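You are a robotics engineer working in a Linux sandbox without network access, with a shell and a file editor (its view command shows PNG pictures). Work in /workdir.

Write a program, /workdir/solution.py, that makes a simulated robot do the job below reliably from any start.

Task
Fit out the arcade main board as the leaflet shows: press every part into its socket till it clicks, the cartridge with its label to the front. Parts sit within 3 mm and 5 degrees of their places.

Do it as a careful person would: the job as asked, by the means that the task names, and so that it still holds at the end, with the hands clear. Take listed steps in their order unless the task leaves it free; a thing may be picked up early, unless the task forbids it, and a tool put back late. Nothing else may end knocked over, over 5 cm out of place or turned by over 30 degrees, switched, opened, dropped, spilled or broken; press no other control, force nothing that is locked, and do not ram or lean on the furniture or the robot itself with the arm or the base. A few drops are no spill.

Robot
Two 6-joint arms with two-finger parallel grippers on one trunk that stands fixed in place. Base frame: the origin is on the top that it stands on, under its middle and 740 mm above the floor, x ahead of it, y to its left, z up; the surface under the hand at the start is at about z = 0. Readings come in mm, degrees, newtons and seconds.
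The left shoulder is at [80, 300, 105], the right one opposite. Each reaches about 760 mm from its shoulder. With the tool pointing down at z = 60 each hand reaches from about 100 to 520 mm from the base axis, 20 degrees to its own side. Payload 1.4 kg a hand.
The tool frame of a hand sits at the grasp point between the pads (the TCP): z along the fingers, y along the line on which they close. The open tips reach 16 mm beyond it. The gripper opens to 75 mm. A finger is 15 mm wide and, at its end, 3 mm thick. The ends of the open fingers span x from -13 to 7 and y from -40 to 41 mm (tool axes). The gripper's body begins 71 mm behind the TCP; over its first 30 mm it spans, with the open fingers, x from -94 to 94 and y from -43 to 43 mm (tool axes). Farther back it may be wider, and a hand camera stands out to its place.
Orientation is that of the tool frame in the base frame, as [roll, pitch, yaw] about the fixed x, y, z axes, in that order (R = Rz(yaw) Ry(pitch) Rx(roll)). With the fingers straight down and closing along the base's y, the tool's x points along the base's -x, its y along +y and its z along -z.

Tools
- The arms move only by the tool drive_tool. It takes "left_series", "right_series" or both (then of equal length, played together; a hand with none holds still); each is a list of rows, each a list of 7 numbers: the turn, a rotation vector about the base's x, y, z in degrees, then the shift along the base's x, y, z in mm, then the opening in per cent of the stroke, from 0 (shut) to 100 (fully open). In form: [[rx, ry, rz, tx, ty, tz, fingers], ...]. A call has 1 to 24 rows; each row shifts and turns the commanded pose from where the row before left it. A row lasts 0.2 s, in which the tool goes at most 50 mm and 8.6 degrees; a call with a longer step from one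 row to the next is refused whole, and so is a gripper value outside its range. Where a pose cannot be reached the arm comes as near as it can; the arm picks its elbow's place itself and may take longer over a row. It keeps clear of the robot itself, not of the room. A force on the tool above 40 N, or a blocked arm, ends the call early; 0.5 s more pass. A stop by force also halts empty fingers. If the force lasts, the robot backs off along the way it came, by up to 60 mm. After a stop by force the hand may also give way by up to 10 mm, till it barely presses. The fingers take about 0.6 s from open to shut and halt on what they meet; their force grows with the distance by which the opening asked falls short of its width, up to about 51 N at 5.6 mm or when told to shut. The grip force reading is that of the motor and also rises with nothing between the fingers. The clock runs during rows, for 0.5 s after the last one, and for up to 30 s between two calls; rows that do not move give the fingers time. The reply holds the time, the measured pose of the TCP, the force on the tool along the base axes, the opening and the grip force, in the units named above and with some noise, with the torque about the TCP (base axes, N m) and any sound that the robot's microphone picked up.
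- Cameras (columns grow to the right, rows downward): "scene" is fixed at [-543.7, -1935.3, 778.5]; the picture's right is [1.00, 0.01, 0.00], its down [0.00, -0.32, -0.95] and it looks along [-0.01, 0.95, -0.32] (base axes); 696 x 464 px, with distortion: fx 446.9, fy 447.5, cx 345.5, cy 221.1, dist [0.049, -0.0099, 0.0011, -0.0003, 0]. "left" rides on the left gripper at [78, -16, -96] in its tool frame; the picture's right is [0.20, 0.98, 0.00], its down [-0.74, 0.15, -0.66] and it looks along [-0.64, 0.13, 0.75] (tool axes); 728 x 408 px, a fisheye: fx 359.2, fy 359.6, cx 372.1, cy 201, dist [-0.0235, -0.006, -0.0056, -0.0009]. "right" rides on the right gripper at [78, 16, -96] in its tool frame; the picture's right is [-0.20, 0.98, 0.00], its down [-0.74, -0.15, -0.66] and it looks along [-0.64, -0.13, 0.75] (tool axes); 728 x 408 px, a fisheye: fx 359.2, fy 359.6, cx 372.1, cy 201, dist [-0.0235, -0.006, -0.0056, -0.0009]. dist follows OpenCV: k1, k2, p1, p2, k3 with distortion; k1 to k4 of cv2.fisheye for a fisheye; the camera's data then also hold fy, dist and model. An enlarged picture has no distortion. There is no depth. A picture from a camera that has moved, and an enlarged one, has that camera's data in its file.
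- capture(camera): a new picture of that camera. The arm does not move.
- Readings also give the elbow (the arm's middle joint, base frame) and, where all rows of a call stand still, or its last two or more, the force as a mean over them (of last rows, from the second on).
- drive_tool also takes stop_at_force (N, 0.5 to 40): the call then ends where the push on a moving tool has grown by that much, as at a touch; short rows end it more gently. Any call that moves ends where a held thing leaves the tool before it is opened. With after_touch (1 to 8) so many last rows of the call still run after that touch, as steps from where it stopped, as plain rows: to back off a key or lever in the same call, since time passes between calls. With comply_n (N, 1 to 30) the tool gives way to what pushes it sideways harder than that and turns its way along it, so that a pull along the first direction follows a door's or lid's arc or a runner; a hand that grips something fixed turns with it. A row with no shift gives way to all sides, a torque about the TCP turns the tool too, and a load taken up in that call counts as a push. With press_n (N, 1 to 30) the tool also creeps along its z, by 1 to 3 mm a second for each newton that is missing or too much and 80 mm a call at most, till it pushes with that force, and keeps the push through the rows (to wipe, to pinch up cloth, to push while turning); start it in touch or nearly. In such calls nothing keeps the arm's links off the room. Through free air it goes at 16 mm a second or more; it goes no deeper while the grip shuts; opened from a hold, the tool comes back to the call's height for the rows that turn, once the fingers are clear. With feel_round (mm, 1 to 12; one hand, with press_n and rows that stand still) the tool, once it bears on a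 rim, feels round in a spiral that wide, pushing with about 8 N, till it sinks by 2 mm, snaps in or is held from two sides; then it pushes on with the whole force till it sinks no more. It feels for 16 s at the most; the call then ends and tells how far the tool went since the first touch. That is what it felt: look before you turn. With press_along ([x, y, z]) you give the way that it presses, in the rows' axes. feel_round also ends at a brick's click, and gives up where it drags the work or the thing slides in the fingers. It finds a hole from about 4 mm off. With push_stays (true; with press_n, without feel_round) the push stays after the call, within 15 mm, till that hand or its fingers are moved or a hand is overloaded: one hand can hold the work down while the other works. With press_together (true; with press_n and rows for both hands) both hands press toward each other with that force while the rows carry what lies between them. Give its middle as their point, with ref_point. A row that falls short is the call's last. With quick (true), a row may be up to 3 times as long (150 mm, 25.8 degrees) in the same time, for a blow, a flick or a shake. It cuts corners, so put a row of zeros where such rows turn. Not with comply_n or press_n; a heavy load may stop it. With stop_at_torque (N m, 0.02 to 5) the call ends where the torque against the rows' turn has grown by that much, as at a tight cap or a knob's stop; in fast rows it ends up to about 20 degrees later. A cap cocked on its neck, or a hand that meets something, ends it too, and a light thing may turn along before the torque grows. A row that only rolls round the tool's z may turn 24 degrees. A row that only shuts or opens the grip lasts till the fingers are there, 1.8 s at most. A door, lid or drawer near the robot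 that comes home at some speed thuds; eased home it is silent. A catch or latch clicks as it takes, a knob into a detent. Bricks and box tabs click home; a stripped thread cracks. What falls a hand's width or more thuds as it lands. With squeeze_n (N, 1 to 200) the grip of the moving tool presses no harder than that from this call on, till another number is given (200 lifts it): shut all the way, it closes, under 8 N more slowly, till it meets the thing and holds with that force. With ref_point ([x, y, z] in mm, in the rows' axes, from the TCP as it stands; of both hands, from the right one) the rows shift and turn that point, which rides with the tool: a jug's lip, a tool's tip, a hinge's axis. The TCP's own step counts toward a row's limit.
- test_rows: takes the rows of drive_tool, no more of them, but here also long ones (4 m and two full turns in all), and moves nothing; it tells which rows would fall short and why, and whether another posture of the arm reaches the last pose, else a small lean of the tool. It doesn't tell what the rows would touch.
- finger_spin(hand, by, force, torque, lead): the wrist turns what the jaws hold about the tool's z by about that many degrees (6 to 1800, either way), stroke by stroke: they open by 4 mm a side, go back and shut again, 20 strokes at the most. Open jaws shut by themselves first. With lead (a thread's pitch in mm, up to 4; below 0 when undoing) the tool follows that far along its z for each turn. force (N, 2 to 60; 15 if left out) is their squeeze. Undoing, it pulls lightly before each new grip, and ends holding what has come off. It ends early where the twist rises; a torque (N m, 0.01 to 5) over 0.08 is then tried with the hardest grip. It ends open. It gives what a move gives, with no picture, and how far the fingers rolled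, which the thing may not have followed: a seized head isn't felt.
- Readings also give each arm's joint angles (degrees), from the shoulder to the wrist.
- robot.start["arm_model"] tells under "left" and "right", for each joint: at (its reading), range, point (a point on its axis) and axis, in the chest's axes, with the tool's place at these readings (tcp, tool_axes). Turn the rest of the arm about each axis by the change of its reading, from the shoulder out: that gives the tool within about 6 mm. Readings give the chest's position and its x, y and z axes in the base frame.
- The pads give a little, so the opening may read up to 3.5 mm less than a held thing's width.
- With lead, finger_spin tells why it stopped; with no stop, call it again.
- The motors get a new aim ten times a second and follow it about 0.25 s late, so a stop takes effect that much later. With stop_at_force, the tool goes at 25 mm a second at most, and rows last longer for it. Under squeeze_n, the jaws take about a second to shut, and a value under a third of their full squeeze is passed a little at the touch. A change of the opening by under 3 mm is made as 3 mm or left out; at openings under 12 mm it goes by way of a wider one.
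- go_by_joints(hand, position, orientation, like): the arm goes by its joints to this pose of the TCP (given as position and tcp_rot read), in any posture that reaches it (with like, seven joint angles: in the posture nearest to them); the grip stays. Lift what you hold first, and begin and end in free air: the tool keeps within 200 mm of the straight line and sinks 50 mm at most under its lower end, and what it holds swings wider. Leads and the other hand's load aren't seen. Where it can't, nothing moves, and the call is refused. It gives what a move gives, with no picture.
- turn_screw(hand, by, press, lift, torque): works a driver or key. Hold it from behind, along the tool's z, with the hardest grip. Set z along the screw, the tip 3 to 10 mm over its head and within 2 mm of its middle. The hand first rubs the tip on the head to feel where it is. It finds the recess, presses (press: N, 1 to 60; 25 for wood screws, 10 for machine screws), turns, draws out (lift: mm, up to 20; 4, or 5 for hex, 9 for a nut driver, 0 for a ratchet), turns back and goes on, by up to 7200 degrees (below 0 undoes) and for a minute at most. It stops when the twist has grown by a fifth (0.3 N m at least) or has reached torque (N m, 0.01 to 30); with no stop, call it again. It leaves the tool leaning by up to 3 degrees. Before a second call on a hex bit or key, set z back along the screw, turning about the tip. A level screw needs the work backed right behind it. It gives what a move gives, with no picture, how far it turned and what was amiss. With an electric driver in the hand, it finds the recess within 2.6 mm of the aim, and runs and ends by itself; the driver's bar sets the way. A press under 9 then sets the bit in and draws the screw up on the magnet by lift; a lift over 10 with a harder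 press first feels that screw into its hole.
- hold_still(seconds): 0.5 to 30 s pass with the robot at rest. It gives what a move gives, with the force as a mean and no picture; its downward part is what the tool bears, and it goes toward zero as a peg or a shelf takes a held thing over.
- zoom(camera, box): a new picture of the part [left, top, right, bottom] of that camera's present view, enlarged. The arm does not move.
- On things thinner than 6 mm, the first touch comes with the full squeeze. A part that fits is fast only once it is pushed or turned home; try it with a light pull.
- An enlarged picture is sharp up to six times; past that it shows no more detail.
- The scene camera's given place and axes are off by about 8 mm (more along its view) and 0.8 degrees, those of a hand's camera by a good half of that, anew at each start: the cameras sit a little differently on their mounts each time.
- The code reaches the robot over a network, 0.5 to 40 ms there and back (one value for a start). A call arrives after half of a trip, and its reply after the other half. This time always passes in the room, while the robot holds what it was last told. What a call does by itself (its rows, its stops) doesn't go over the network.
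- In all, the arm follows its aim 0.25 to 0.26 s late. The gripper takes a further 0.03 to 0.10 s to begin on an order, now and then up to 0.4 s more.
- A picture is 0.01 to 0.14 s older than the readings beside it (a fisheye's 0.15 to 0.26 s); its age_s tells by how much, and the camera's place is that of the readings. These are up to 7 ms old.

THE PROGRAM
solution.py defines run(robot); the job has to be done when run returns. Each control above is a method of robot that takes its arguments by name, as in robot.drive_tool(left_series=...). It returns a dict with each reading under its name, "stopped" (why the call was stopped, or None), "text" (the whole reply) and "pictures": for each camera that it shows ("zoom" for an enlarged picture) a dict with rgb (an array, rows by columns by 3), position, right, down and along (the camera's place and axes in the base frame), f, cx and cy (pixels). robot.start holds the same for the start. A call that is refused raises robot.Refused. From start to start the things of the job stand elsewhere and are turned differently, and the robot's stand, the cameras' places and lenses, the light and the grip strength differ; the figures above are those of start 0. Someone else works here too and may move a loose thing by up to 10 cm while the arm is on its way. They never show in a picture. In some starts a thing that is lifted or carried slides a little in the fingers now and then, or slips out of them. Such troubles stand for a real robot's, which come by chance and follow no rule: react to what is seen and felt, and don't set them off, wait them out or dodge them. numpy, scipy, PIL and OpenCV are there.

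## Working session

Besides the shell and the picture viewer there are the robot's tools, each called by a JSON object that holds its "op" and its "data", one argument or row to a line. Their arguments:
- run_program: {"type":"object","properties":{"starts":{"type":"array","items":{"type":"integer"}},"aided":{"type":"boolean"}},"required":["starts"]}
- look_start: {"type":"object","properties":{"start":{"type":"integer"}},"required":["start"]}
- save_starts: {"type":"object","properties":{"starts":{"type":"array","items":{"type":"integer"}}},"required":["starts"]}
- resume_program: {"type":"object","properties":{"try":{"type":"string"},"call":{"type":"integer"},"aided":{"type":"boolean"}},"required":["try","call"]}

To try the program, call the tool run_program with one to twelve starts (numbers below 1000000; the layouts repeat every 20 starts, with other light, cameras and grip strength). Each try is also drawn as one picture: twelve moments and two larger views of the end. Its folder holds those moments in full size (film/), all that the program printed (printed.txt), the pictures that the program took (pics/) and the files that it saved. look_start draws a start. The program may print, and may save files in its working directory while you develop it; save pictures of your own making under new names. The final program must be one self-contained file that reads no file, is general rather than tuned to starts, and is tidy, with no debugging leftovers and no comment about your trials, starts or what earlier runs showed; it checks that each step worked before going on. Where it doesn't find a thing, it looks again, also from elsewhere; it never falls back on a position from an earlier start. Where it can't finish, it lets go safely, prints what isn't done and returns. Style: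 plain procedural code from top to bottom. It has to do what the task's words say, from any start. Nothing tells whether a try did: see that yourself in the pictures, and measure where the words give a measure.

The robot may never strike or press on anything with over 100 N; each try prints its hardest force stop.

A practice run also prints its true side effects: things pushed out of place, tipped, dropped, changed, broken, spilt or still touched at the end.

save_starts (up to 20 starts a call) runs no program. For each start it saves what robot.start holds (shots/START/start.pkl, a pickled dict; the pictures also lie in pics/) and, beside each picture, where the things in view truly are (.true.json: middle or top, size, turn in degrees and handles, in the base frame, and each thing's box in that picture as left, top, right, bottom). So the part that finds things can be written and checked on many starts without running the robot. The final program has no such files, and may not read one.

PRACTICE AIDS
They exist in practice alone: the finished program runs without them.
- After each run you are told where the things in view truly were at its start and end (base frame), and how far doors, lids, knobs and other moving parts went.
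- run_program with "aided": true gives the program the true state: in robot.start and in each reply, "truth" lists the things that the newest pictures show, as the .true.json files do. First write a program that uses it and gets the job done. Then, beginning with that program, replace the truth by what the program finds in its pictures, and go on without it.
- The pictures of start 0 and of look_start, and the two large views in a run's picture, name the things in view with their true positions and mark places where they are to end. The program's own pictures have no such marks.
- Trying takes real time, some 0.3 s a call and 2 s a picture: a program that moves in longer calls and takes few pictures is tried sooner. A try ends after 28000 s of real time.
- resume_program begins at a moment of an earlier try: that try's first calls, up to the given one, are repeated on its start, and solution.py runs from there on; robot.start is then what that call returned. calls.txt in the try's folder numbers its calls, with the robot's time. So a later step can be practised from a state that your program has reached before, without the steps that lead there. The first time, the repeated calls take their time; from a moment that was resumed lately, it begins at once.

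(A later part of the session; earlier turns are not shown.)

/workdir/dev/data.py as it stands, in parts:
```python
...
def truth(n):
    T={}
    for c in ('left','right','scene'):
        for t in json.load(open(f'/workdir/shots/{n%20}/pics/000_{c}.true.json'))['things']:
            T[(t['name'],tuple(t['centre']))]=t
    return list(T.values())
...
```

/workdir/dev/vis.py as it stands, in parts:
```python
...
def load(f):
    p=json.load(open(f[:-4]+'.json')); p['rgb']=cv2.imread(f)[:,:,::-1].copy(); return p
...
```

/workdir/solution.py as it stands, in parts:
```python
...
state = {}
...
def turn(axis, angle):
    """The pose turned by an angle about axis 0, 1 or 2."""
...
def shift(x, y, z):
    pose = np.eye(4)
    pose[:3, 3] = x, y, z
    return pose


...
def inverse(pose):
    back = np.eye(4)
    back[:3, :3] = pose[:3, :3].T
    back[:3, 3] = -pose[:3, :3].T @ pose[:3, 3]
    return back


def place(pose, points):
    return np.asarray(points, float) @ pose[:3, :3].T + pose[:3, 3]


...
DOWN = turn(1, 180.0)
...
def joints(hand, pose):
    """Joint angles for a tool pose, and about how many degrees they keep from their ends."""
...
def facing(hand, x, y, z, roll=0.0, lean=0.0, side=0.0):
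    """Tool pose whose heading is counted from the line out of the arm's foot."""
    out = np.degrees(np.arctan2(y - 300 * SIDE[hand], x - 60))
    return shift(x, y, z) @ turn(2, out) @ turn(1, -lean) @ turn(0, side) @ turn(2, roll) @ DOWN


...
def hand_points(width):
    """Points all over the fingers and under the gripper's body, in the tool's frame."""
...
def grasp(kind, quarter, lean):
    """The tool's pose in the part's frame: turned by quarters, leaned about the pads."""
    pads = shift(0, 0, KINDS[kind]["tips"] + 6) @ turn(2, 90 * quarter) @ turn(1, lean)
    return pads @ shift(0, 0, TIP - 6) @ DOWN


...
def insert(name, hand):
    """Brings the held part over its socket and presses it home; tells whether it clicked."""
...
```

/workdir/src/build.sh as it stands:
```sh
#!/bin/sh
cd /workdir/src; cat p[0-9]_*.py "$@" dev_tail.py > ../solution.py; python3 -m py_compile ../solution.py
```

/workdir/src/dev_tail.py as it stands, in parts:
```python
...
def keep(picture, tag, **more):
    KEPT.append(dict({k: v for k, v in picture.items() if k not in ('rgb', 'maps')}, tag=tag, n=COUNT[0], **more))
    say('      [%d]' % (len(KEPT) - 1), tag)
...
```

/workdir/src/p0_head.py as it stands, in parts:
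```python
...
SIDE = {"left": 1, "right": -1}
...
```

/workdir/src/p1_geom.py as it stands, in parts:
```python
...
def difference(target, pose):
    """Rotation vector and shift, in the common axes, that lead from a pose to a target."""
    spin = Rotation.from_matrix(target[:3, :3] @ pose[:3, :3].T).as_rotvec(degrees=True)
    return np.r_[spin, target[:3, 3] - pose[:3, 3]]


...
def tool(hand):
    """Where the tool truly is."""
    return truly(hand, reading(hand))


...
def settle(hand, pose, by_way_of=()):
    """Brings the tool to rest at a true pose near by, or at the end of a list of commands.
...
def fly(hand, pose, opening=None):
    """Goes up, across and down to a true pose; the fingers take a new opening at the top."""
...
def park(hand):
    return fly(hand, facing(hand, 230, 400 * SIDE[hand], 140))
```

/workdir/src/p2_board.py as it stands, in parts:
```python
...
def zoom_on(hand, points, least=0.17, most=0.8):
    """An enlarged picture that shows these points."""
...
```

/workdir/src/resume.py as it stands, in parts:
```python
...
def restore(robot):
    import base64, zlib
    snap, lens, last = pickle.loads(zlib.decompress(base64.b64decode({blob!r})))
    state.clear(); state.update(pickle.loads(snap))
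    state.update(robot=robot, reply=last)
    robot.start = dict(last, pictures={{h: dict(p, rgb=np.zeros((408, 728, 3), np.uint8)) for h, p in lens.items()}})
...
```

```bash
cd /workdir/src; cat p6_plan.py p7_work.py p9_run.py
```

```text
# ---------------------------------------------------------------------------------------------
# Choosing grasps

def thickness(kind, quarter):
    return max(2 * KINDS[kind]["half"][1 - quarter % 2], 4)


def grasp(kind, quarter, lean):
    """The tool's pose in the part's frame: turned by quarters, leaned about the pads."""
    pads = shift(0, 0, KINDS[kind]["tips"] + 6) @ turn(2, 90 * quarter) @ turn(1, lean)
    return pads @ shift(0, 0, TIP - 6) @ DOWN


def reach_cost(hand, pose):
    """What speaks against working at this pose: ends of the joints, the trunk near by."""
    spare = min(reach(hand, pose), reach(hand, shift(0, 0, 22) @ pose) + 1)
    near = min(np.hypot(*place(pose, point)[:2]) for point in ((-94, 0, -71), (0, 0, 0), (110, 0, -96)))
    return 1000.0 if spare < 3 or near < 75 else 0.3 * max(14 - spare, 0) ** 2 + 0.5 * max(105 - near, 0)


def room_cost(gap):
    return 1000.0 if gap < 0.7 else 3 * max(4 - gap, 0) ** 2


def best_sight(hand, pose, width, solids):
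    """With the tool at a pose over the board: which way to look for vias, and how many show there."""
    camera, vias = pose @ lens_mount(hand), np.c_[VIAS, np.zeros(len(VIAS))]
    seen = place(inverse(camera), vias)
    free = ~hidden(camera[:3, 3], vias, finger_solids(pose, width) + solids, -0.1)
    worth = free * np.clip((230 - seen[:, 2]) / 80, 0, 1) * (seen[:, 2] > 30)
    count, right = max((worth @ (np.abs(seen[:, :2] / seen[:, 2:] - (right, -0.1)) < 0.68).all(1) - abs(right), right)
                       for right in (0, -0.2, 0.2, -0.4, 0.4))
    return right, count


def socket_grasps(name, hand, filled):
    """The grasps that leave room at a socket, as (cost, quarter, lean)."""
    kind, solids, options = SOCKETS[name][0], board_solids(filled), []
    for quarter, lean in itertools.product((0, 2) if "card" in kind else range(4), (0, -10, 10, -20, 20, -30, 30)):
        pose, width = seat(name) @ grasp(kind, quarter, lean), thickness(kind, quarter)
        cost = room_cost(clearance(place(pose, hand_points(max(width + 7, 13))), solids))
        if cost < 1000:
            vias = best_sight(hand, shift(0, 0, SOCKETS[name][4]) @ pose, width, solids[1:])[1]
            cost += 0.8 * abs(lean) + 0.6 * max(10 - vias, 0) ** 2
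            cost += 0 if quarter % 2 == 0 or kind in ("knob", "heat sink") else 10 if width < 30 else 30
            options.append((cost, quarter, lean))
    return options


def pick_options(part):
    """The grasps that leave room where a part stands: {(quarter, lean): (cost, pose, opening)}.

    The pose is the part's, turned about where it looks the same all round.
    """
    kind, hand, options = part["kind"], part["hand"], {}
    solids = [part_solid(other["kind"], other["pose"]) for other in state["parts"] if other is not part]
    solids += carried(state["board"], board_solids(state["filled"]))
    solids.append(box(levelled(part["pose"], 0), (99, 99), -9, part["pose"][2, 3] + 1))
    turns = range(0, 360, 30) if kind == "knob" else (0,) if "mark" in KINDS[kind] else (0, 180)
    for quarter, lean, angle in itertools.product(range(4), (0, -10, 10, -20, 20, -30, 30), turns):
        pose = part["pose"] @ turn(2, angle)
        at = pose @ grasp(kind, quarter, lean)
        cost = reach_cost(hand, at) + (0 if angle == 0 or kind == "knob" else 25)
        for room in (11, 7):
            opening = min(max(thickness(kind, quarter) + room, 13), STROKE)
            if cost + (11 - room) < options.get((quarter, lean), [1000])[0]:
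                total = cost + 11 - room + room_cost(clearance(place(at, hand_points(opening)), solids))
                if total < options.get((quarter, lean), [1000])[0]:
                    options[quarter, lean] = total, pose, opening
    return options


def best_plan(name, board, filled):
    """The cheapest way to bring a fitting part to a socket with the board at this pose."""
    kind, best = SOCKETS[name][0], dict(cost=1000.0)
    for part in state["parts"]:
        if part["kind"] != kind:
            continue
        hand, key = part["hand"], (name, part["hand"], tuple(filled))
        if key not in state["grasps"]:
            state["grasps"][key] = sorted(socket_grasps(name, hand, filled))
        if "options" not in part:
            part["options"] = pick_options(part)
        for cost, quarter, lean in state["grasps"][key]:
            more, pose, opening = part["options"].get((quarter, lean), (1000, None, 0))
            more += 30 * state["failed"].count((name, quarter, lean))
            if cost + more < best["cost"]:
                grip = grasp(kind, quarter, lean)
                cost += more + reach_cost(hand, board @ seat(name) @ grip)
                if cost < best["cost"]:
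                    best = dict(cost=cost, part=part, pose=pose, grip=grip, opening=opening,
                                width=thickness(kind, quarter), quarter=quarter, lean=lean)
    return best


# ---------------------------------------------------------------------------------------------
# Sliding the board to where the arms reach its sockets

def board_room(board):
    """How far the board at this pose stays from the trays, the loose parts and the robot."""
    rim = [(x, y, -10) for x in np.linspace(-128, 128, 17) for y in np.linspace(-88, 88, 12)]
    solids = [box(tray, TRAY_HALF, 0, 20) for tray in state["trays"].values()]
    solids += [TRUNK] + [box(shift(60, 300 * side, 0), (40, 102), 0, 20) for side in SIDE.values()]
    solids += [box(levelled(part["pose"], 0), (15, 15), 0, 20) for part in state["parts"]]
    return clearance(place(board, rim), solids)


def free_way(board, goal):
    """Tells whether the board can slide straight to a goal without coming nearer to things."""
    room = board_room(board)
    return all(board_room(moved(board, share * difference(goal, board))) > min(12, room - 1 + 6 * share)
               for share in (1.0, 0.75, 0.5, 0.25))


def better_place(names):
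    """A pose of the board that suits these sockets, above all the first, better; or None."""
    board = state["board"]

    def cost(pose):
        plans = [best_plan(name, pose, state["filled"] + names[:i])["cost"] for i, name in enumerate(names)]
        same = [(SOCKETS[name][0] in TRAY_KINDS["left"]) == (SOCKETS[names[0]][0] in TRAY_KINDS["left"])
                for name in names]
        return plans[0] + sum(min(each, 150 if near else 60) for each, near in zip(plans[1:], same[1:]))

    best = cost(board) - 40, None
    for x, y in itertools.product(range(210, 331, 20), range(-140, 141, 20)):
        goal = level(x, y, PCB_TOP, heading(board))
        if free_way(board, goal):
            total = cost(goal) + 0.05 * np.linalg.norm((goal - board)[:2, 3])
            if total < best[0]:
                best = total, goal
    return best[1]


def board_grip(goal):
    """The hand and the pose, in the board's frame, to slide the board by the CPU's frame."""
    board, best = state["board"], (1000.0, None, None)
    way = (goal - board)[:3, 3] / np.linalg.norm((goal - board)[:3, 3])
    solids = board_solids(state["filled"])[2:]
    for hand, quarter, lean in itertools.product(SIDE, range(4), range(-30, 31, 10)):
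        height = 0.6 + 5.6 * abs(np.sin(np.radians(lean)))
        grip = shift(*SOCKETS["CPU"][1:3], height) @ turn(2, 90 * quarter) @ turn(1, lean) @ shift(0, 0, TIP) @ DOWN
        poses = [board @ grip, moved(board, difference(goal, board) / 2) @ grip, goal @ grip]
        cost = abs(lean) + 15 * abs(way @ poses[0][:3, 1]) + max(reach_cost(hand, pose) for pose in poses)
        if cost < best[0]:
            spare = min(joints(hand, strained(hand, reading_for(hand, pose), pose[:3, 3], 13 * way))[1]
                        for pose in poses)
            cost += 0.5 * max(4 - spare, 0) ** 2 + room_cost(clearance(place(grip, hand_points(54)), solids))
            if cost < best[0]:
                best = cost, hand, grip
    say("   board grip", round(best[0]), best[1])  #D
    return best[1:]


def look_at_board(hand):
    """Finds the board's pose anew from where the hand is; gives it as seen, or None."""
    solids = board_solids(state["filled"])[1:]
    right = best_sight(hand, inverse(state["board"]) @ tool(hand), grip_width(hand), solids)[0]
    picture = zoom(hand, right, -0.15, 0.7)
    board = see_board(picture)
    keep(picture, "board", board=board)  #D
    if board is not None:
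        state["board"] = levelled(board, PCB_TOP)
    return board


def slide_board(goal):
    """Takes the board by the CPU's frame and slides it; tells whether it got there."""
    hand, grip = board_grip(goal)
    if hand is None:
        return False
    use(hand)
    start = state["board"]
    fly(hand, eased(hand, shift(0, 0, 32) @ start @ grip), 54)
    for height in (8, 8, 0):
        board = look_at_board(hand)
        if board is None or np.linalg.norm((board - start)[:2, 3]) > 15:
            return False
        (settle if height else glide)(hand, shift(0, 0, height) @ board @ grip)
    down, held = np.array([0, 0, -2.0]), command_for(hand, board @ grip)
    drive(hand, [strained(hand, held, held[:3, 3], down)], 5)
    set_opening(hand, 0)
    start, pull, twist, share = tool(hand), np.zeros(3), 0.0, 0.0
    way = np.r_[(goal @ grip - start)[:2, 3], 0]
    length = np.linalg.norm(way)
    for _ in range(int(length / 12) + 9):
        lag = np.r_[(start - tool(hand))[:2, 3], 0] + share * way
        if abs(grip_width(hand) - 45) > 4 or share == 1 and lag @ way < 4 * length:
            break
        pull = pull + 0.15 * lag if share else 6 * way / length
        pull *= min(1, 20 / np.linalg.norm(pull))
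        twist = float(np.clip(twist + 0.03 * difference(start, tool(hand))[2], -0.3, 0.3))
        share = min(share + (14 if np.linalg.norm(lag) < 12 else 4) / length, 1)
        command = command_for(hand, shift(*share * way) @ start)
        if not drive(hand, [strained(hand, command, place(command, (0, 0, TIP)), pull + down, twist)], 7):
            break
    say("    slide %.2f" % share, lag.round(1), pull.round(1), round(twist, 2), difference(start, tool(hand)).round(1), grip_width(hand))  #D
    glide(hand, moved(tool(hand), np.r_[difference(start, tool(hand))[:2], 0, 0, 0, 0]), 10)
    set_opening(hand, 54)
    state["board"] = shift(*(tool(hand) - start)[:2, 3], 0) @ state["board"]
    state["slid"] = state["slid"] + (tool(hand) - start)[:2, 3]
    state["spell"] += 1
    glide(hand, eased(hand, shift(0, 0, 45) @ tool(hand)))
    return look_at_board(hand) is not None and np.linalg.norm((state["board"] - goal)[:2, 3]) < 15


# ---------------------------------------------------------------------------------------------
# Picking a part up

def close_look(hand, kind, pose, margin):
    corners = place(pose, part_corners(kind))
    return zoom_on(hand, np.vstack([corners + margin * step for step in (*np.eye(3), *-np.eye(3))]))


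def see_standing(hand, part, spread):
    """Measures a standing part anew from where the hand is; tells whether it is still there."""
    kind, pose = part["kind"], part["pose"]
    picture = close_look(hand, kind, pose, 2 * spread + 3)
    others = [part_solid(other["kind"], other["pose"]) for other in state["parts"] if other is not part]
    pose, match = fit_part([picture], kind, pose, about_middle(kind, pose), (0.1, 0.1, 0.25, spread, spread, 0.1),
                           (1.2, 0.6, 0.3)[spread < 1.5:], lowest=6 * ("card" in kind), solids=others)
    keep(picture, "standing", kind=kind, pose=pose, match=match)  #D
    say("    standing %.2f" % match, difference(pose, part["pose"]).round(1), "z %.1f" % pose[2, 3])  #D
    part["pose"] = pose
    return match > 0.3


def holding(hand):
    return state["held"][hand] is not None and abs(grip_width(hand) - state["held"][hand]["width"]) < 2


def see_held(hand):
    """Measures how the part sits in the fingers; tells whether it is there."""
    if not holding(hand):
        return False
    part = state["held"][hand]
    kind, pads = part["kind"], tool(hand) @ shift(0, 0, TIP - 6)
    pose = tool(hand) @ part["in hand"]
    picture = close_look(hand, kind, pose, 5)
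    still = fit_part([picture], kind, pose, pads, (0.15, 0.3, 0.15, 0.25, 0.3, 0.05), (0.4, 0.2))
    slipped = fit_part([picture], kind, pose, pads, (0.15, 4, 0.15, 0.2, 0.3, 2.5), (1.0, 0.6, 0.4, 0.2))
    pose, match = slipped if slipped[1] > still[1] + 0.08 else still
    keep(picture, "held", kind=kind, pose=pose, match=match)  #D
    say("    held", *["%.2f %s" % (f[1], difference(inverse(pads) @ f[0], inverse(pads) @ tool(hand) @ part["in hand"]).round(1)) for f in (still, slipped)], "SLIP" * int(match != still[1]), grip_width(hand))  #D
    part["in hand"] = inverse(tool(hand)) @ pose
    return match > 0.25


def squared(kind, in_hand):
    """A part's pose in the tool's frame once the fingers have centred it and laid it flat."""
    axis = in_hand[:3, np.abs(in_hand[1, :3]).argmax()]
    spin = np.degrees(np.cross(axis * np.sign(axis[1]), (0, 1, 0))) * (1, 1, kind != "knob")
    middle = place(in_hand, (0, 0, KINDS[kind]["tips"] + 6))
    return shift(middle[0], 0, middle[2]) @ nudge(np.r_[spin, 0, 0, 0]) @ shift(*-middle) @ in_hand


def pick(plan):
    """Takes a part up; tells whether the hand holds it."""
    part, grip = plan["part"], plan["grip"]
    hand, kind = part["hand"], part["kind"]
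    use(hand)
    part["pose"] = plan["pose"]

    def target(height):
        pose = part["pose"]
        middle = place(pose, (0, 0, KINDS[kind]["tips"] + 6))
        return eased(hand, level(*middle[:2], pose[2, 3] + height, heading(pose)) @ grip, 1.0)

    over = KINDS[kind]["top"] - KINDS[kind]["tips"] + 8
    if not (fly(hand, overhead(hand, target(over)), plan["opening"]) and see_standing(hand, part, 3.0)
            and settle(hand, target(over)) and see_standing(hand, part, 1.5)):
        return False
    for _ in range(4):
        if not (jiggle(hand, command_for(hand, target(0)), 4, stay=3) and see_standing(hand, part, 0.8)):
            return False
        miss = place(inverse(tool(hand)), target(0)[:3, 3])
        say("    miss", miss.round(1))  #D
        if np.all(np.abs(miss) < (2.2, 1.3, 2.0)):
            break
        state["slack"][hand] = state["slack"][hand] + 0.7 * (joints(hand, target(0))[0] - joints(hand, tool(hand))[0])
    part["in hand"] = squared(kind, inverse(tool(hand)) @ part["pose"])
    set_opening(hand, 0)
    if abs(grip_width(hand) - plan["width"] + 1) > 2.5:
        say("    bad width", grip_width(hand))  #D
        set_opening(hand, plan["opening"])
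        return False
    state["parts"] = [other for other in state["parts"] if other is not part]
    state["held"][hand], part["width"] = part, grip_width(hand)
    up = eased(hand, shift(0, 0, 18) @ tool(hand), 1.0)
    jiggle(hand, command_for(hand, up), 1.6, twist=0.8)
    say("    lifted", difference(tool(hand), up).round(1), state["reply"][hand + "_contact_force"])  #D
    return see_held(hand)


# ---------------------------------------------------------------------------------------------
# Pressing a part home

def tool_for(hand, pose):
    """The tool's pose that puts the held part at a pose."""
    return pose @ inverse(state["held"][hand]["in hand"])


def held_from(hand, pose):
    """Where the held part's foot is in the frame of a pose."""
    return (inverse(pose) @ tool(hand) @ state["held"][hand]["in hand"])[:3, 3]


def press(hand, pose, force, sway=0.0):
    """Pushes the held part straight down with a force, as it stands at a pose.

    With sway, a sideways force then goes round twice and works the part down a socket's lead-in.
    """
    command = command_for(hand, tool_for(hand, pose))
    foot = (command @ state["held"][hand]["in hand"])[:3, 3]
    if not jiggle(hand, strained(hand, command, foot, (0, 0, -force)), 6):
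        return False
    sizes = np.interp(range(19), (0, 4, 13, 18), (0, sway, sway, 0))
    return not sway or drive(hand, [strained(hand, command, foot, turn(2, 45 * i)[:3, :3] @ (size, 0, -force))
                                    for i, size in enumerate(sizes)])


def approach(name, hand):
    """Brings the held part low over its socket; tells whether it got there."""
    part, height = state["held"][hand], SOCKETS[name][4] - SOCKETS[name][3] + 17
    for _ in range(4):
        before = state["board"]
        if not fly(hand, overhead(hand, tool_for(hand, before @ seat(name)))) or not holding(hand):
            return False
        if look_at_board(hand) is None and not find_board(hand):
            return False
        if np.linalg.norm((state["board"] - before)[:2, 3]) < 12:
            before = state["board"]
            if not see_held(hand) or reach(hand, tool_for(hand, before @ seat(name))) < 0.5:
                return False
            if not settle(hand, eased(hand, tool_for(hand, before @ seat(name) @ shift(0, 0, height)), 1.0)):
                return False
            if look_at_board(hand) is not None and np.linalg.norm((state["board"] - before)[:2, 3]) < 8:
                return True
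    return False


def hover(hand, name, spot):
    """Holds the part at a spot in the frame of its seat; gives that frame, or None."""
    place_of = state["board"] @ seat(name)
    for _ in range(4):
        if not settle(hand, tool_for(hand, place_of @ shift(*spot))) or not holding(hand):
            return None
        board = look_at_board(hand)
        if board is None or np.linalg.norm((board @ seat(name) - place_of)[:3, 3]) > 8:
            return None
        place_of = board @ seat(name)
        miss = held_from(hand, place_of) - spot
        say("    hover", miss.round(1))  #D
        if np.abs(miss[:2]).max() < 0.7:
            break
    return place_of if np.abs(miss).max() < 3 else None


def push_home(name, hand, place_of, hopeful):
    """Lowers the part and presses it; gives how far it had sunk into the socket under a light push."""
    model, depth = KINDS[SOCKETS[name][0]], SOCKETS[name][4] - SOCKETS[name][3]

    def now():
        return place_of @ shift(0, 0, np.clip(held_from(hand, place_of)[2], 0, depth + 3))

    jiggle(hand, command_for(hand, tool_for(hand, place_of @ shift(0, 0, depth - 4))), 1.3, stay=1)
    say("    down", held_from(hand, place_of).round(1), state["reply"][hand + "_contact_force"])  #D
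    going = state["clicked"] or press(hand, now(), 3) and press(hand, now(), 5, sway=3.0)
    sunk = depth - held_from(hand, place_of)[2]
    say("    push 6", held_from(hand, place_of).round(1), "of", depth, state["reply"][hand + "_contact_force"])  #D
    force = 6  #D
    if going and (sunk > model["free"] or hopeful):
        for force in range(12, model["push"] + 1, 5):
            if state["clicked"] or not press(hand, now(), force):
                break
            say("    push", force, held_from(hand, place_of).round(1), "of", depth, state["reply"][hand + "_contact_force"])  #D
    press(hand, place_of @ shift(*held_from(hand, place_of)), 1)
    TALLY.append((name, sum(t[0] == name for t in TALLY), force, bool(state["clicked"])))  #D
    return sunk


def insert(name, hand):
    """Brings the held part over its socket and presses it home; tells whether it clicked."""
    part, depth = state["held"][hand], SOCKETS[name][4] - SOCKETS[name][3]
    place_of = None
    for attempt, (along, across) in enumerate(SEARCH):
        if place_of is None and not approach(name, hand) or not see_held(hand):
            return False
        offset = inverse(part["in hand"])[:2, :2] @ (along, across)
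        place_of = hover(hand, name, (*offset, depth + 3))
        if place_of is None:
            continue
        state["clicked"] = False
        sunk = push_home(name, hand, place_of @ shift(*offset, 0), attempt % 3 == 1)
        if DEBUG > 1 or not state["clicked"]:  #D
            look_at_board(hand); keep(close_look(hand, part["kind"], tool(hand) @ part["in hand"], 5), "seated" if state["clicked"] else "touch", kind=part["kind"], pose=tool(hand) @ part["in hand"], name=name)  #D
        say("    rest", held_from(hand, place_of).round(1), "attempt", attempt, "CLICK" * int(state["clicked"]))  #D
        if state["clicked"]:
            return True
        # A picture leaves open how far off the part is along the line of sight; the rim tells.
        ray = (part["in hand"] - lens_mount(hand))[:3, 3]
        error = np.clip(0.8 * (1.2 - sunk), -2, 2.5) / -(tool(hand)[2, :3] @ ray)
        part["in hand"] = shift(*error * ray) @ part["in hand"]
        jiggle(hand, command_for(hand, tool_for(hand, place_of @ shift(*offset, depth + 6))), 2.5, twist=0.8)
    return False


# Where the part is tried next, along and across the fingers, as long as it meets the socket's rim.
SEARCH = ((0, 0), (0, 0), (0, 0), (1.5, 0), (-1.5, 0), (0, 0), (0, 1.5), (0, -1.5), (3, 0), (-3, 0))


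def let_go(hand):
    state["held"][hand] = None
    set_opening(hand, max(grip_width(hand) + 8, 13))
    jiggle(hand, command_for(hand, eased(hand, shift(0, 0, 32) @ tool(hand), 1.0)), 6, stay=0)


def put_back(hand):
    """Sets the held part down where it was taken from."""
    pose = state["held"][hand]["pose"]
    if holding(hand) and fly(hand, eased(hand, shift(0, 0, 14) @ tool_for(hand, pose), 1.0)):
        jiggle(hand, command_for(hand, tool_for(hand, pose)), 1.5, twist=0.8)
        press(hand, pose @ shift(0, 0, max(held_from(hand, pose)[2], 0)), 2, sway=1.2)
    let_go(hand)


# ---------------------------------------------------------------------------------------------
# The job

def get_bearings():
    """Finds board, trays and parts; tells whether all that the work needs is known."""
    park("right")
    for hand in (*SIDE, *SIDE):
        if not state["calibrated"][hand] and find_board(hand):
            calibrate(hand)
    if not all(state["calibrated"].values()):
        return False
    for hand in reversed(SIDE):
        if not find_tray(hand):
            return False
        survey(hand)
    return True


def plan_for(name, look_ahead):
    """A plan for a socket, after sliding the board if that is needed or worth it; or None."""
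    for attempt in range(3):
        for part in state["parts"]:
            part.pop("options", None)
        plan = best_plan(name, state["board"], state["filled"])
        if plan["cost"] < 1000 and (attempt or not look_ahead):
            break
        goal = better_place(list(SOCKETS)[list(SOCKETS).index(name):])
        if goal is None:
            break
        before = state["board"]  #D
        if not slide_board(goal):
            find_board(state["busy"])
        say("SLIDE", before[:2, 3].round(), goal[:2, 3], state["board"][:2, 3].round(), round(heading(state["board"])))  #D
    say(name, {k: float(v) for k, v in plan.items() if k in ("cost", "quarter", "lean", "opening")}, "call", len(state["robot"].log))  #D
    return plan if plan["cost"] < 1000 else None


def fit_socket(name):
    """Gets a part into a socket, in several attempts if need be."""
    kind = SOCKETS[name][0]
    hand = "left" if kind in TRAY_KINDS["left"] else "right"
    for attempt in range(4):
        plan = plan_for(name, kind == TRAY_KINDS[hand][0] and attempt == 0)
        if plan and pick(plan) and insert(name, hand):
            state["filled"].append(name)
            let_go(hand)
            if DEBUG > 1: keep(close_look(hand, kind, state["board"] @ seat(name), 25), "after", name=name)  #D
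            return
        say("  FAILED", name); print("FAILED", name, "plan", bool(plan), "held", bool(state["held"][hand]), "call", len(state["robot"].log))  #D
        if plan:
            state["failed"].append((name, plan["quarter"], plan["lean"]))
        if state["held"][hand]:
            put_back(hand)
        find_tray(hand)
        survey(hand)


def return_board():
    """Slides the board back by as much as the robot has slid it."""
    for _ in range(3):
        goals = [shift(*-share * state["slid"], 0) @ state["board"] for share in (1.0, 0.9, 0.8, 0.7, 0.6)]
        goals = [goal for goal in goals if free_way(state["board"], goal)]
        if np.linalg.norm(state["slid"]) < 25 or not goals:
            return
        if not slide_board(goals[0]):
            find_board(state["busy"])
        say("RETURN", goals[0][:2, 3].round(), state["board"][:2, 3].round(), round(heading(state["board"])), state["slid"].round())  #D


def run(robot):
    state.clear()
    state.update(robot=robot, reply=robot.start, board=None, slid=np.zeros(2), views=[], spell=0, tips={},
                 trays={}, parts=[], filled=[], failed=[], grasps={}, busy=None, clicked=False)
    for key, value in dict(opening=STROKE, errors=ERROR_MEAN, calibrated=False, held=None, slack=np.zeros(6)).items():
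        state[key] = dict.fromkeys(SIDE, value)
    state["command"] = {hand: reading(hand) for hand in SIDE}
    state["mount"] = {hand: given_mount(hand, robot.start["pictures"][hand]) for hand in SIDE}
    if get_bearings():
        for name in SOCKETS:
            fit_socket(name)
        return_board()
    park(state["busy"])
    missing = [f"{kind} in {name}" for name, (kind, *_) in SOCKETS.items() if name not in state["filled"]]
    print("Not done: " + ", ".join(missing) if missing else "All parts have clicked home.")
```

```bash
cd /workdir/src; cat dev_tail.py resume.py t_scatter.py; cd ../dev; cat data.py k.py c7.py c11.py
```

```text
import pickle, traceback
DEBUG = 1
KEPT, TALLY, SAID = [], [], []
def say(*a): SAID.append(' '.join(map(str, a)))
def keep(picture, tag, **more):
    KEPT.append(dict({k: v for k, v in picture.items() if k not in ('rgb', 'maps')}, tag=tag, n=COUNT[0], **more))
    say('      [%d]' % (len(KEPT) - 1), tag)
COUNT = [0]
class Recorder:
    def __init__(s, robot): s.robot = robot; s.start = robot.start; s.log = []; s.Refused = robot.Refused; s.states = {}
    def __getattr__(s, name):
        def call(**kw):
            r = getattr(s.robot, name)(**kw)
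            slim = dict(r); slim['pictures'] = {c: {k: v for k, v in p.items() if k != 'rgb'} for c, p in r.get('pictures', {}).items()}
            COUNT[0] += len(slim['pictures'])
            s.log.append((name, kw, slim)); return r
        return call
main = globals().get('test', run)
def snapshot():
    return pickle.dumps({k: v for k, v in state.items() if k not in ('robot', 'reply', 'edges')})
_fit_socket = fit_socket
def fit_socket(name):
    state['robot'].states[name] = len(state['robot'].log), snapshot()
    _fit_socket(name)
def run(robot):
    np.set_printoptions(suppress=True, linewidth=200)
    rec = Recorder(robot); KEPT.clear(); TALLY.clear(); SAID.clear(); COUNT[0] = 0
    try: main(rec)
    finally:
        print('pecks', ' '.join('%s:%d/%d%s' % (n, a, f, '' if c else '-') for n, a, f, c in TALLY if a or not c), '| slips', sum('SLIP' in l for l in SAID), 'stops', sum('DRIVE' in l for l in SAID), 'calls', len(rec.log), 'pics', COUNT[0])
        open('debug.txt', 'w').write('\n'.join(SAID) + '\n')
        start = dict(robot.start); start['pictures'] = {c: {k: v for k, v in p.items() if k != 'rgb'} for c, p in start.get('pictures', {}).items()}
        pickle.dump(dict(start=start, log=rec.log, kept=KEPT, states=rec.states, state={k: v for k, v in state.items() if k not in ('robot', 'reply')}), open('log.pkl', 'wb'))
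# resume.py RUN NAME [test.py]: builds a solution.py that goes on from before that socket
import sys,pickle,base64,zlib,subprocess
L=pickle.load(open(f'/workdir/runs/{sys.argv[1]}/log.pkl','rb'))
call,snap=L['states'][sys.argv[2]]
lens={h:{k:v for k,v in L['start']['pictures'][h].items() if k in ('f','fy','cx','cy','dist','model')} for h in ('left','right')}
last=[{k:v for k,v in r.items() if k!='pictures'} for n,kw,r in L['log'][:call] if 'left_position' in r][-1]
blob=base64.b64encode(zlib.compress(pickle.dumps((snap,lens,last))))
open('/tmp/r.py','w').write(f'''

def restore(robot):
    import base64, zlib
    snap, lens, last = pickle.loads(zlib.decompress(base64.b64decode({blob!r})))
    state.clear(); state.update(pickle.loads(snap))
    state.update(robot=robot, reply=last)
    robot.start = dict(last, pictures={{h: dict(p, rgb=np.zeros((408, 728, 3), np.uint8)) for h, p in lens.items()}})
FIRST = {sys.argv[2]!r}
def test(robot):
    restore(robot)
    names = list(SOCKETS)[list(SOCKETS).index(FIRST):]
    for name in names[:HOWMANY]: fit_socket(name)
HOWMANY = 1
''')
subprocess.run(['./build.sh','/tmp/r.py',*sys.argv[3:]],check=True)
subprocess.run(['python3','-c','import solution as S\nclass R: pass\nS.restore(R())'],cwd='/workdir',check=True)
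print('resume at call',call)


def test(robot):
    restore(robot)
    rng = np.random.default_rng(SEED)
    for hand in ("right", "left"):
        tray = state["trays"][hand]
        names = [n for n in SOCKETS if SOCKETS[n][0] in TRAY_KINDS[hand]]
        spots = [(-20, 115), (45, 120), (-75, 110), (20, 25), (-30, -25), (25, -25), (-30, 25), (-85, -20), (20, 72)]
        if hand == "left": spots = [(-70, -125), (0, -125), (70, -125), (-100, 20), (0, 0)]
        for name, (dx, dy) in zip(rng.permutation(names), spots):
            for part in state["parts"]: part.pop("options", None)
            part = [p for p in state["parts"] if p["kind"] == SOCKETS[name][0]][0]
            (q, l), (cost, pose, opening) = min(pick_options(part).items(), key=lambda o: o[1][0] + abs(o[0][1]) + 20 * (o[0][0] % 2))
            if not pick(dict(part=part, pose=pose, grip=grasp(part["kind"], q, l), opening=opening, width=thickness(part["kind"], q))):
                print("no pick", name); state["parts"] = [p for p in state["parts"] if p is not part]; continue
            fly(hand, eased(hand, facing(hand, tray[0, 3] + dx, tray[1, 3] + dy, 112, rng.uniform(-80, 80), rng.uniform(0, 15), rng.uniform(-15, 15))))
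            state["held"][hand] = None
            set_opening(hand, STROKE)
        for middle in (tray[:3, 3] + (0, 0, 10), tray[:3, 3] + (0, -90 * SIDE[hand], 10)):
            for roll in (0, 75, -75):
                pose = view_pose(hand, middle, 130, roll, 0, -0.45)
                if pose is not None and fly(hand, pose, STROKE):
                    keep(zoom(hand, 0, -0.4, 0.62), "tray", middle=middle, truth=state["robot"].log[-1][2].get("truth"))
        park(hand)
SEED = 1
import pickle,sys,numpy as np,cv2,glob,json
sys.path.insert(0,'/workdir')
import solution as S
np.set_printoptions(suppress=True,linewidth=220,precision=2)
def kept(run):
    """kept pictures of a run with rgb; sets S.state"""
    L=pickle.load(open(f'/workdir/runs/{run}/log.pkl','rb'))
    S.state.update(L['state'])
    fs=[f for f in sorted(glob.glob(f'/workdir/runs/{run}/pics/*.png'),key=lambda f:int(f.split('/')[-1].split('_')[0])) if not f.split('/')[-1].startswith('000_')]
    n=sum(len(r['pictures']) for _,_,r in L['log']);fs=fs[len(fs)-n:]
    out=[]
    for k in L['kept']:
        k=dict(k);k['file']=fs[k['n']-1];k['rgb']=cv2.imread(k['file'])[:,:,::-1].copy();out.append(k)
    return out,L
def truth(n):
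    T={}
    for c in ('left','right','scene'):
        for t in json.load(open(f'/workdir/shots/{n%20}/pics/000_{c}.true.json'))['things']:
            T[(t['name'],tuple(t['centre']))]=t
    return list(T.values())
def save(f,rgb): cv2.imwrite('/workdir/v/'+f,np.ascontiguousarray(rgb[:,:,::-1]))
def grid(ims,cols):
    ims=list(ims)
    while len(ims)%cols: ims.append(ims[0]*0)
    return np.vstack([np.hstack(ims[i:i+cols]) for i in range(0,len(ims),cols)])
import os
def run(n): return os.path.basename(sorted(glob.glob(f'/workdir/runs/*_start{n}'))[-1])
def survey(n):
    """tray views of a survey run with the truth moved into the frame of each hand's pictures"""
    K,L=kept(run(n))
    T=[t for t in truth(n)]
    return K,L,T
# k.py run cols width first last [tags] : kept pictures with overlays
from data import *
from c7 import draw
K,L=kept(sys.argv[1]);cols=int(sys.argv[2]);w=int(sys.argv[3])
sel=sys.argv[4].split(',')
if sel==['list']:
    print(' '.join('%d:%s%s'%(i,k['tag'][:2],k.get('kind','')[:3]) for i,k in enumerate(K)));sys.exit()
idx=[]
for s in sel:
    if '-' in s: a,b=map(int,s.split('-'));idx+=range(a,b+1)
    else: idx.append(int(s))
ims=[]
for i in idx:
    p=K[i];im=p['rgb'].copy()
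    if 'kind' in p and os.environ.get('O','1')=='1': draw(im,p,p['kind'],p['pose'])
    im=cv2.resize(im[::-1,::-1],(w,w),interpolation=cv2.INTER_AREA)
    cv2.putText(im,'%d %s %s'%(i,p['tag'],'%.2f'%p['match'] if 'match' in p else ''),(4,14),0,.5,(255,255,0),1);ims.append(im)
save('a.png',grid(ims,cols))
from data import *
import time
NAME={'heat sink':'large heat sink','sound card':'sound card','memory card':'memory card','cartridge':'game cartridge','dongle':'wireless dongle','plug':'terminal plug','relay':'blue relay','knob':'volume knob','orange fuse':'orange fuse','red fuse':'red fuse'}
def views(K,h):
    V=[p for p in K if p['hand']==h and p['tag']=='tray']
    for p in V:
        if 'tool' not in p: p['tool']=p['camera']@S.inverse(S.lens_mount(h));p['width']=75
    return V
def draw(im,p,kind,pose,col=(255,255,0),**kw):
    o=S.outline(p,kind,pose,**kw);pts,rim=o['points'],o['rim']
    for (u,v),r in zip(S.pixels(p,S.place(S.inverse(p['camera'])@pose,pts)),rim):
        cv2.circle(im,(int(u*16),int(v*16)),12,col if r else (255,0,255),-1,cv2.LINE_AA,4)
if __name__=='__main__':
  ims=[]
  for n in map(int,sys.argv[1:]):
    K,L,T=survey(n)
    for h in os.environ.get('H','left right').split():
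        V=views(K,h);t0=time.time();res=[];im=V[0]['rgb'].copy();P=[];Q=[]
        for i,k in enumerate(S.KINDS):
            if (i<4)!=(h=='left'): continue
            f=S.search_parts(V,k,S.tray_tiles(L['state']['trays'][h]),5)
            tt=[t for t in T if t['name']==NAME[k]];m={'memory card':2,'plug':2,'relay':3}.get(k,1)
            for pose,s in f[:m]:
                draw(im,V[0],k,pose)
                if tt:
                    t=min(tt,key=lambda t:np.linalg.norm(t['centre'][:2]-pose[:2,3]));P.append(pose[:3,3]);Q.append(t['centre'][:2]+[5,(S.heading(pose)-t['yaw']+90)%180-90 if k!='knob' else np.nan])
            res.append(k[:4]+' '+'/'.join('%d'%(100*s) for _,s in f[:m])+'|'+('%d'%(100*f[m][1]) if len(f)>m else ''))
        P=np.array(P);Q=np.array(Q);d=P-Q[:,:3];d[:,:2]-=np.median(d[:,:2],0)
        print(n,h[0],'%.0fs'%(time.time()-t0),' '.join(res),'dxy %.1f z %.1f..%.1f yaw %.1f'%(abs(d[:,:2]).max(),d[:,2].min(),d[:,2].max(),np.nanmax(abs(Q[:,3]-np.nanmedian(Q[:,3])))),flush=True)
        ims.append(im[::-1,::-1][128:])
  save('a.png',grid(ims[:4],2))
from data import *
from scipy.optimize import minimize
K,L=kept('024_start52');VR=K[132:135];TR=L['state']['trays']['right']
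K,L=kept('025_start57');VL=[k for k in K if k['tag']=='tray'][6:12];TL=L['state']['trays']['left']
right=[('relay',-48,-60),('relay',0,-60),('relay',48,-60),('orange fuse',-48,-12),('orange fuse',0,-12),('dongle',48,-12),('plug',-48,50),('plug',0,50)]
left=[('heat sink',42,-45),('sound card',-42,-50),('memory card',-36,10),('memory card',-36,66),('cartridge',45,45)]
def ring(x,y,a,b,z):
    P=[];D=[]
    for s in (1,-1):
        for t in np.linspace(-1,1,int(a)+2)[1:-1]: P.append((x+t*a,y+s*b,z));D.append((1,0,0))
        for t in np.linspace(-1,1,int(b)+2)[1:-1]: P.append((x+s*a,y+t*b,z));D.append((0,1,0))
    return P,D
def model(N,inner,outer,H):
    P=[];D=[]
    for k,x,y in N:
        for m in (inner,outer):
            p,d=ring(x,y,*np.add(S.KINDS[k]['foot'],m),5+H[k]);P+=p;D+=d
    return np.array(P),np.array(D,float)
def score(V,P,D,T,blur):
    t=[]
    for p in V:
        view=S.inverse(p['camera'])@T;s=S.pixels(p,S.place(view,P));r=S.pixels(p,S.place(view,P+.1*D))-s;r/=np.linalg.norm(r,axis=1)[:,None];u,v=r[:,1],-r[:,0]
        e=S.edge_maps(p,'dark',blur)[0];ok=(s>3).all(1)&(s<724).all(1)
        t.append(np.sqrt((S.sample(e,s[None])[0]*np.c_[u*u,2*u*v,v*v]).sum(1).clip(0))[ok].mean())
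    return np.mean(t)
ims=[]
for V,T,N in ((VR,TR,right),(VL[:3],TL,left)):
    kinds=sorted({n[0] for n in N});P,D=model(N,.7,3.2,dict.fromkeys(kinds,6.5))
    b=max((score(V,P,D,T@S.shift(x,y,0),2),x,y) for x in np.arange(-7,7.1,1) for y in np.arange(-7,7.1,1));print(b)
    def f(v,blur,V): 
        P,D=model(N,v[0],v[1],dict(zip(kinds,v[2:2+len(kinds)])));w=v[2+len(kinds):].reshape(-1,3)
        return -np.mean([score([p],P,D,T@S.level(a[0],a[1],0,a[2]),blur) for p,a in zip(V,w)])
    v=np.r_[.7,3.2,[6.5]*len(kinds),[b[1],b[2],0]*len(V)]
    for blur in (2,1.4,1): r=minimize(f,v,(blur,V),method='Powell',options=dict(maxfev=1500,xtol=.05));v=r.x
    print(v[:2],dict(zip(kinds,v[2:].round(1))),v[2+len(kinds):],r.fun)
    P,D=model(N,v[0],v[1],dict(zip(kinds,v[2:2+len(kinds)])));a=v[2+len(kinds):];im=V[0]['rgb'].copy()
    for u,w in S.pixels(V[0],S.place(S.inverse(V[0]['camera'])@T@S.level(a[0],a[1],0,a[2]),P)): cv2.circle(im,(int(u*16),int(w*16)),10,(255,255,0),-1,cv2.LINE_AA,4)
    ims.append(im[::-1,::-1][150:])
save('a.png',grid(ims,2))
```

```bash
cd /workdir/src; ./build.sh; cat > ../dev/h1.py <<'EOF'
from data import *
import itertools,time
from solution import *
L=pickle.load(open('/workdir/runs/024_start57/log.pkl','rb'));state.update(L['state'])
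OTHER={'left':'right','right':'left'}
def meeting(taker, between):
    """between: giver's tool in the taker's tool frame"""
    giver=OTHER[taker];best=(1000,None)
    pts=hand_points(30)[::7]
    pts=np.vstack([pts,[(110,0,-96),(-94,43,-71),(-94,-43,-71),(94,43,-71),(94,-43,-71)]])
    for x,y,z,roll,lean,side in itertools.product((230,290),(-70,0,70),(160,210),range(-105,106,15),range(0,91,15),range(-60,61,15)):
        pose=facing(taker,x,y,z,roll,lean,side)
        cost=0.2*np.hypot(lean,side)+0.05*z
        for hand,at in ((taker,pose),(giver,pose@between)):
            if cost<best[0]:
                for back in (0,80):
                    q,spare=joints(hand,at@shift(0,0,-back))
                    cost+=1000 if spare<6 or q[2]<-56 else 0.1*max(22-spare,0)**2
        if cost<best[0]:
            P=np.vstack([place(pose,pts),place(pose@between,pts)])
            if P[:,2].min()>100 and P[:,0].max()<400 and P[:,0].min()>90: best=cost,pose,(x,y,z,roll,lean,side)
    return best
if __name__=='__main__':
  for taker in ('left',):
    for qa,la in ((1,90),(3,90),(1,-90),(3,-90),(1,180),(1,120),(1,60)):
        kind='plug'
        gA=shift(0,0,7.5)@turn(2,90*qa)@turn(1,la)@shift(0,0,10)@DOWN
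        gB=grasp(kind,0,0);t=time.time()
        b=meeting(taker,inverse(gB)@gA)
        print(taker,qa,la,'xA in part',gA[:3,0].round(1),b[0],b[2:],'%.1fs'%(time.time()-t))
        if b[1] is not None: print('    ',joints(taker,b[1])[0].round(),joints(OTHER[taker],b[1]@inverse(gB)@gA)[0].round())
EOF
cd ../dev; python3 h1.py; python3 - <<'EOF'
import sys; sys.path.insert(0,'/workdir/dev')
from data import *
names=set()
for n in range(20):
    for t in truth(n): names.add(t['name'])
print(names)
EOF
```

```text
left 1 90 xA in part [-0. -0.  1.] 17.486832980505138 ((230, 0, 160, -105, 45, 15),) 0.7s
     [-80. -15.  39. -63.  28. -89.] [ 31.  -5.  35. -53.  46. -92.]
left 3 90 xA in part [0. 0. 1.] 17.034168428818074 ((290, -70, 160, 60, 45, 0),) 0.8s
     [-52.   3.  16. -64.  -5.  55.] [ 13. -11.  42. -55.  48. -95.]
left 1 -90 xA in part [ 0.  0. -1.] 15.438669478228359 ((230, -70, 160, 60, 30, -15),) 0.5s
     [-52.  12.   1. -39. -21.  48.] [ 34. -35.  47. -60.  36.  33.]
left 3 -90 xA in part [-0. -0. -1.] 17.0 ((230, 70, 160, -105, 45, 0),) 0.6s
     [-68. -37.  49. -56.  10. -94.] [ 53.   3.  13. -49.  35.  56.]
left 1 180 xA in part [0. 1. 0.] 70.91145206024203 ((230, 0, 210, 45, 90, -30),) 1.5s
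     [ -33.  -16.   58. -131.  -57.   45.] [  37.  -38.   68. -120.   52.   45.]
left 1 120 xA in part [0.  0.5 0.9] 36.902521931531176 ((230, 70, 210, -105, 60, 0),) 1.5s
     [-71. -46.  52. -65.  15. -96.] [  38.    5.   21.  -54.   58. -107.]
left 1 60 xA in part [-0.  -0.5  0.9] 15.788880178909595 ((290, 0, 160, -105, 30, 15),) 0.6s
     [-69.   0.  17. -43.  22. -90.] [ 30.   5.  18. -42.  33. -89.]
{'blue relay', 'yellow t-shirt', 'wireless dongle', 'card tray', 'sound card', 'game cartridge', 'memory card', 'component tray', 'red fuse', 'terminal plug', 'orange fuse', 'volume knob', 'arcade main board', 'large heat sink'}
```

```bash
cd /workdir/src; cat > t_meet.py <<'EOF'


def test(robot):
    restore(robot)
    gA = shift(0,0,8)@turn(2,90)@turn(1,90)@shift(0,0,10)@DOWN
    gB = grasp("red fuse",0,0)
    B = facing("left",230,0,160,-105,45,15); A = B @ inverse(gB) @ gA
    park("left"); park("right")
    print(fly("left", B @ shift(0,0,-80), 13))
    print(fly("right", A @ shift(0,0,-80), 20))
    print(settle("right", A), difference(tool("right"), A).round(1))
    for back in (40, 20, 10, 5, 0, -4):
        ok = settle("left", B @ shift(0,0,-back))
        print(back, ok, difference(tool("left"), B @ shift(0,0,-back)).round(1), state["reply"]["left_contact_force"], difference(tool("right"), A).round(1))
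        if not ok: print(state["reply"]["text"])
        if back in (40, 0):
            for hand in SIDE: keep(zoom_on(hand, place(B, [(-30,-30,0),(30,30,30),(30,-30,30),(-30,30,0)])), hand)
EOF
python3 resume.py 024_start57 CPU t_meet.py; python3 - <<'EOF'
import sys; sys.path.insert(0,'/workdir/dev')
from data import *
for n in range(20):
    for t in truth(n):
        if 'shirt' in t['name']: print(n,t)
EOF
```

```text
resume at call 60
4 {'name': 'yellow t-shirt', 'centre': [299.0, 367.0, 32.0], 'corners': [[182.0, 320.0, 8.0], [255.0, 268.0, 2.0], [399.0, 438.0, 4.0], [350.0, 468.0, 4.0]], 'top_z': 111.0, 'own_corners': [[295.0, 446.0, 1.0], [303.0, 374.0, 1.0], [201.0, 318.0, 1.0], [376.0, 422.0, 1.0]], 'lies_open': 0.2, 'neck': [277.0, 283.0, 5.0], 'box': [452, 143, 485, 175]}
```

{"op": "resume_program", "data": {
  "try": "runs/024_start57",
  "call": 60
}}

```text
start 57: the program ran to its end; ended at 204 s after 19 calls; force stops 0; side effects: none; picture: runs/026_start57/film.png
truly, at the start (base frame, mm): arcade main board middle [312.0, -39.0, 16.0], turned -84.0 degrees; volume knob middle [370.0, -343.0, 14.0], turned -90.0 degrees; large heat sink middle [278.0, 204.0, 17.0], turned -94.0 degrees; memory card middle [394.0, 274.0, 21.0], turned -94.0 degrees; memory card middle [338.0, 278.0, 21.0], turned -94.0 degrees; sound card middle [279.0, 288.0, 23.0], turned -94.0 degrees; blue relay middle [260.0, -247.0, 20.0], turned -90.0 degrees; blue relay middle [260.0, -295.0, 20.0], turned -90.0 degrees; blue relay middle [260.0, -343.0, 20.0], turned -90.0 degrees; red fuse middle [308.0, -295.0, 16.0], turned -90.0 degrees; orange fuse middle [308.0, -247.0, 16.0], turned -90.0 degrees; terminal plug middle [370.0, -247.0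, 17.0], turned -90.0 degrees; terminal plug middle [342.0, -285.0, 17.0], turned -180.0 degrees; wireless dongle middle [308.0, -343.0, 23.0], turned -90.0 degrees; game cartridge middle [367.0, 195.0, 36.0], turned -94.0 degrees; card tray middle [326.0, 243.0, 7.0], turned -94.0 degrees
truly, at the end (base frame, mm): arcade main board middle [312.0, -39.0, 16.0], turned -84.0 degrees; volume knob middle [370.0, -343.0, 14.0], turned -90.0 degrees; large heat sink middle [278.0, 204.0, 17.0], turned -94.0 degrees; memory card middle [394.0, 274.0, 21.0], turned -94.0 degrees; memory card middle [338.0, 278.0, 21.0], turned -94.0 degrees; sound card middle [279.0, 288.0, 23.0], turned -94.0 degrees; blue relay middle [260.0, -247.0, 20.0], turned -90.0 degrees; blue relay middle [260.0, -295.0, 20.0], turned -90.0 degrees; blue relay middle [260.0, -343.0, 20.0], turned -90.0 degrees; red fuse middle [308.0, -295.0, 16.0], turned -90.0 degrees; orange fuse middle [308.0, -247.0, 16.0], turned -90.0 degrees; terminal plug middle [370.0, -247.0, 17.0], turned -90.0 degrees; terminal plug middle [342.0, -285.0, 17.0], turned -180.0 degrees; wireless dongle middle [308.0, -343.0, 23.0], turned -90.0 degrees; game cartridge middle [367.0, 195.0, 36.0], turned -94.0 degrees; main board leaflet middle [560.0, -3.0, 133.0], turned -89.0 degrees
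True
True
True [-0.1  0.1  0.1  0.2  0.2 -0.3]
40 True [ 0.  -0.1  0.1  0.4  1.   0.9] [-1.1, 0.3, 0.9] [-0.1  0.1  0.1  0.1  0.2 -0.3]
20 True [ 0.2 -0.  -0.1 -0.4 -1.2 -0.5] [-1.5, 0.1, -0.4] [-0.1  0.1  0.1  0.2  0.2 -0.3]
10 True [-0.4  0.2 -0.2 -0.8 -0.3  0.9] [-0.2, 2.4, -2.6] [-0.1  0.1  0.1  0.1  0.2 -0.3]
5 True [ 0.3 -0.1  0.1 -0.3 -0.1 -0.5] [-0.3, 3.0, -1.9] [-0.1  0.1  0.1  0.2  0.2 -0.3]
0 True [ 0.  -0.2 -0.1  0.7  0.8 -0.1] [-0.4, -0.1, 0.6] [-0.2 -0.1 -0.   0.6 -0.  -0.7]
-4 True [ 0.2  0.2 -0.  -0.6  0.4  0.1] [-1.7, -0.1, 1.3] [-0.7 -0.5 -0.5  2.5 -0.6 -2.4]
pecks  | slips 0 stops 0 calls 19 pics 4
```

```bash
cd /workdir/dev; python3 k.py 026_start57 4 400 0-3; ls -la /workdir/shots/4/pics /workdir/shots/5/pics | head -40; python3 - <<'EOF'
import sys; sys.path.insert(0,'/workdir/dev')
from data import *
for t in truth(4): print(t['name'],t['centre'])
EOF
```

```text
/workdir/shots/4/pics:
total 1416
drwxr-xr-x 2 agent agent   4096 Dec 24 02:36 .
drwxr-xr-x 3 agent agent   4096 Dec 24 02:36 ..
-rw-r--r-- 1 agent agent    271 Jan  1  1970 000_left.json
-rw-r--r-- 1 agent agent 398188 Jan  1  1970 000_left.png
-rw-r--r-- 1 agent agent   2612 Jan  1  1970 000_left.true.json
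-rw-r--r-- 1 agent agent    276 Jan  1  1970 000_right.json
-rw-r--r-- 1 agent agent 444513 Jan  1  1970 000_right.png
-rw-r--r-- 1 agent agent   2708 Jan  1  1970 000_right.true.json
-rw-r--r-- 1 agent agent    277 Jan  1  1970 000_scene.json
-rw-r--r-- 1 agent agent 569151 Jan  1  1970 000_scene.png
-rw-r--r-- 1 agent agent   2856 Jan  1  1970 000_scene.true.json

/workdir/shots/5/pics:
total 1160
drwxr-xr-x 2 agent agent   4096 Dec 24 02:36 .
drwxr-xr-x 3 agent agent   4096 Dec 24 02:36 ..
-rw-r--r-- 1 agent agent    274 Jan  1  1970 000_left.json
-rw-r--r-- 1 agent agent 385811 Jan  1  1970 000_left.png
-rw-r--r-- 1 agent agent   2435 Jan  1  1970 000_left.true.json
-rw-r--r-- 1 agent agent    270 Jan  1  1970 000_right.json
-rw-r--r-- 1 agent agent 345391 Jan  1  1970 000_right.png
-rw-r--r-- 1 agent agent   2529 Jan  1  1970 000_right.true.json
-rw-r--r-- 1 agent agent    271 Jan  1  1970 000_scene.json
-rw-r--r-- 1 agent agent 414285 Jan  1  1970 000_scene.png
-rw-r--r-- 1 agent agent   2699 Jan  1  1970 000_scene.true.json
arcade main board [300.0, -153.0, 16.0]
volume knob [356.0, -452.0, 14.0]
large heat sink [311.0, 83.0, 17.0]
memory card [387.0, 166.0, 21.0]
memory card [331.0, 173.0, 21.0]
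sound card [273.0, 186.0, 23.0]
blue relay [280.0, -351.0, 20.0]
blue relay [260.0, -395.0, 20.0]
blue relay [260.0, -443.0, 20.0]
red fuse [345.0, -398.0, 16.0]
orange fuse [321.0, -351.0, 16.0]
terminal plug [370.0, -347.0, 17.0]
terminal plug [370.0, -395.0, 17.0]
wireless dongle [308.0, -443.0, 23.0]
game cartridge [356.0, 88.0, 36.0]
yellow t-shirt [299.0, 367.0, 32.0]
```

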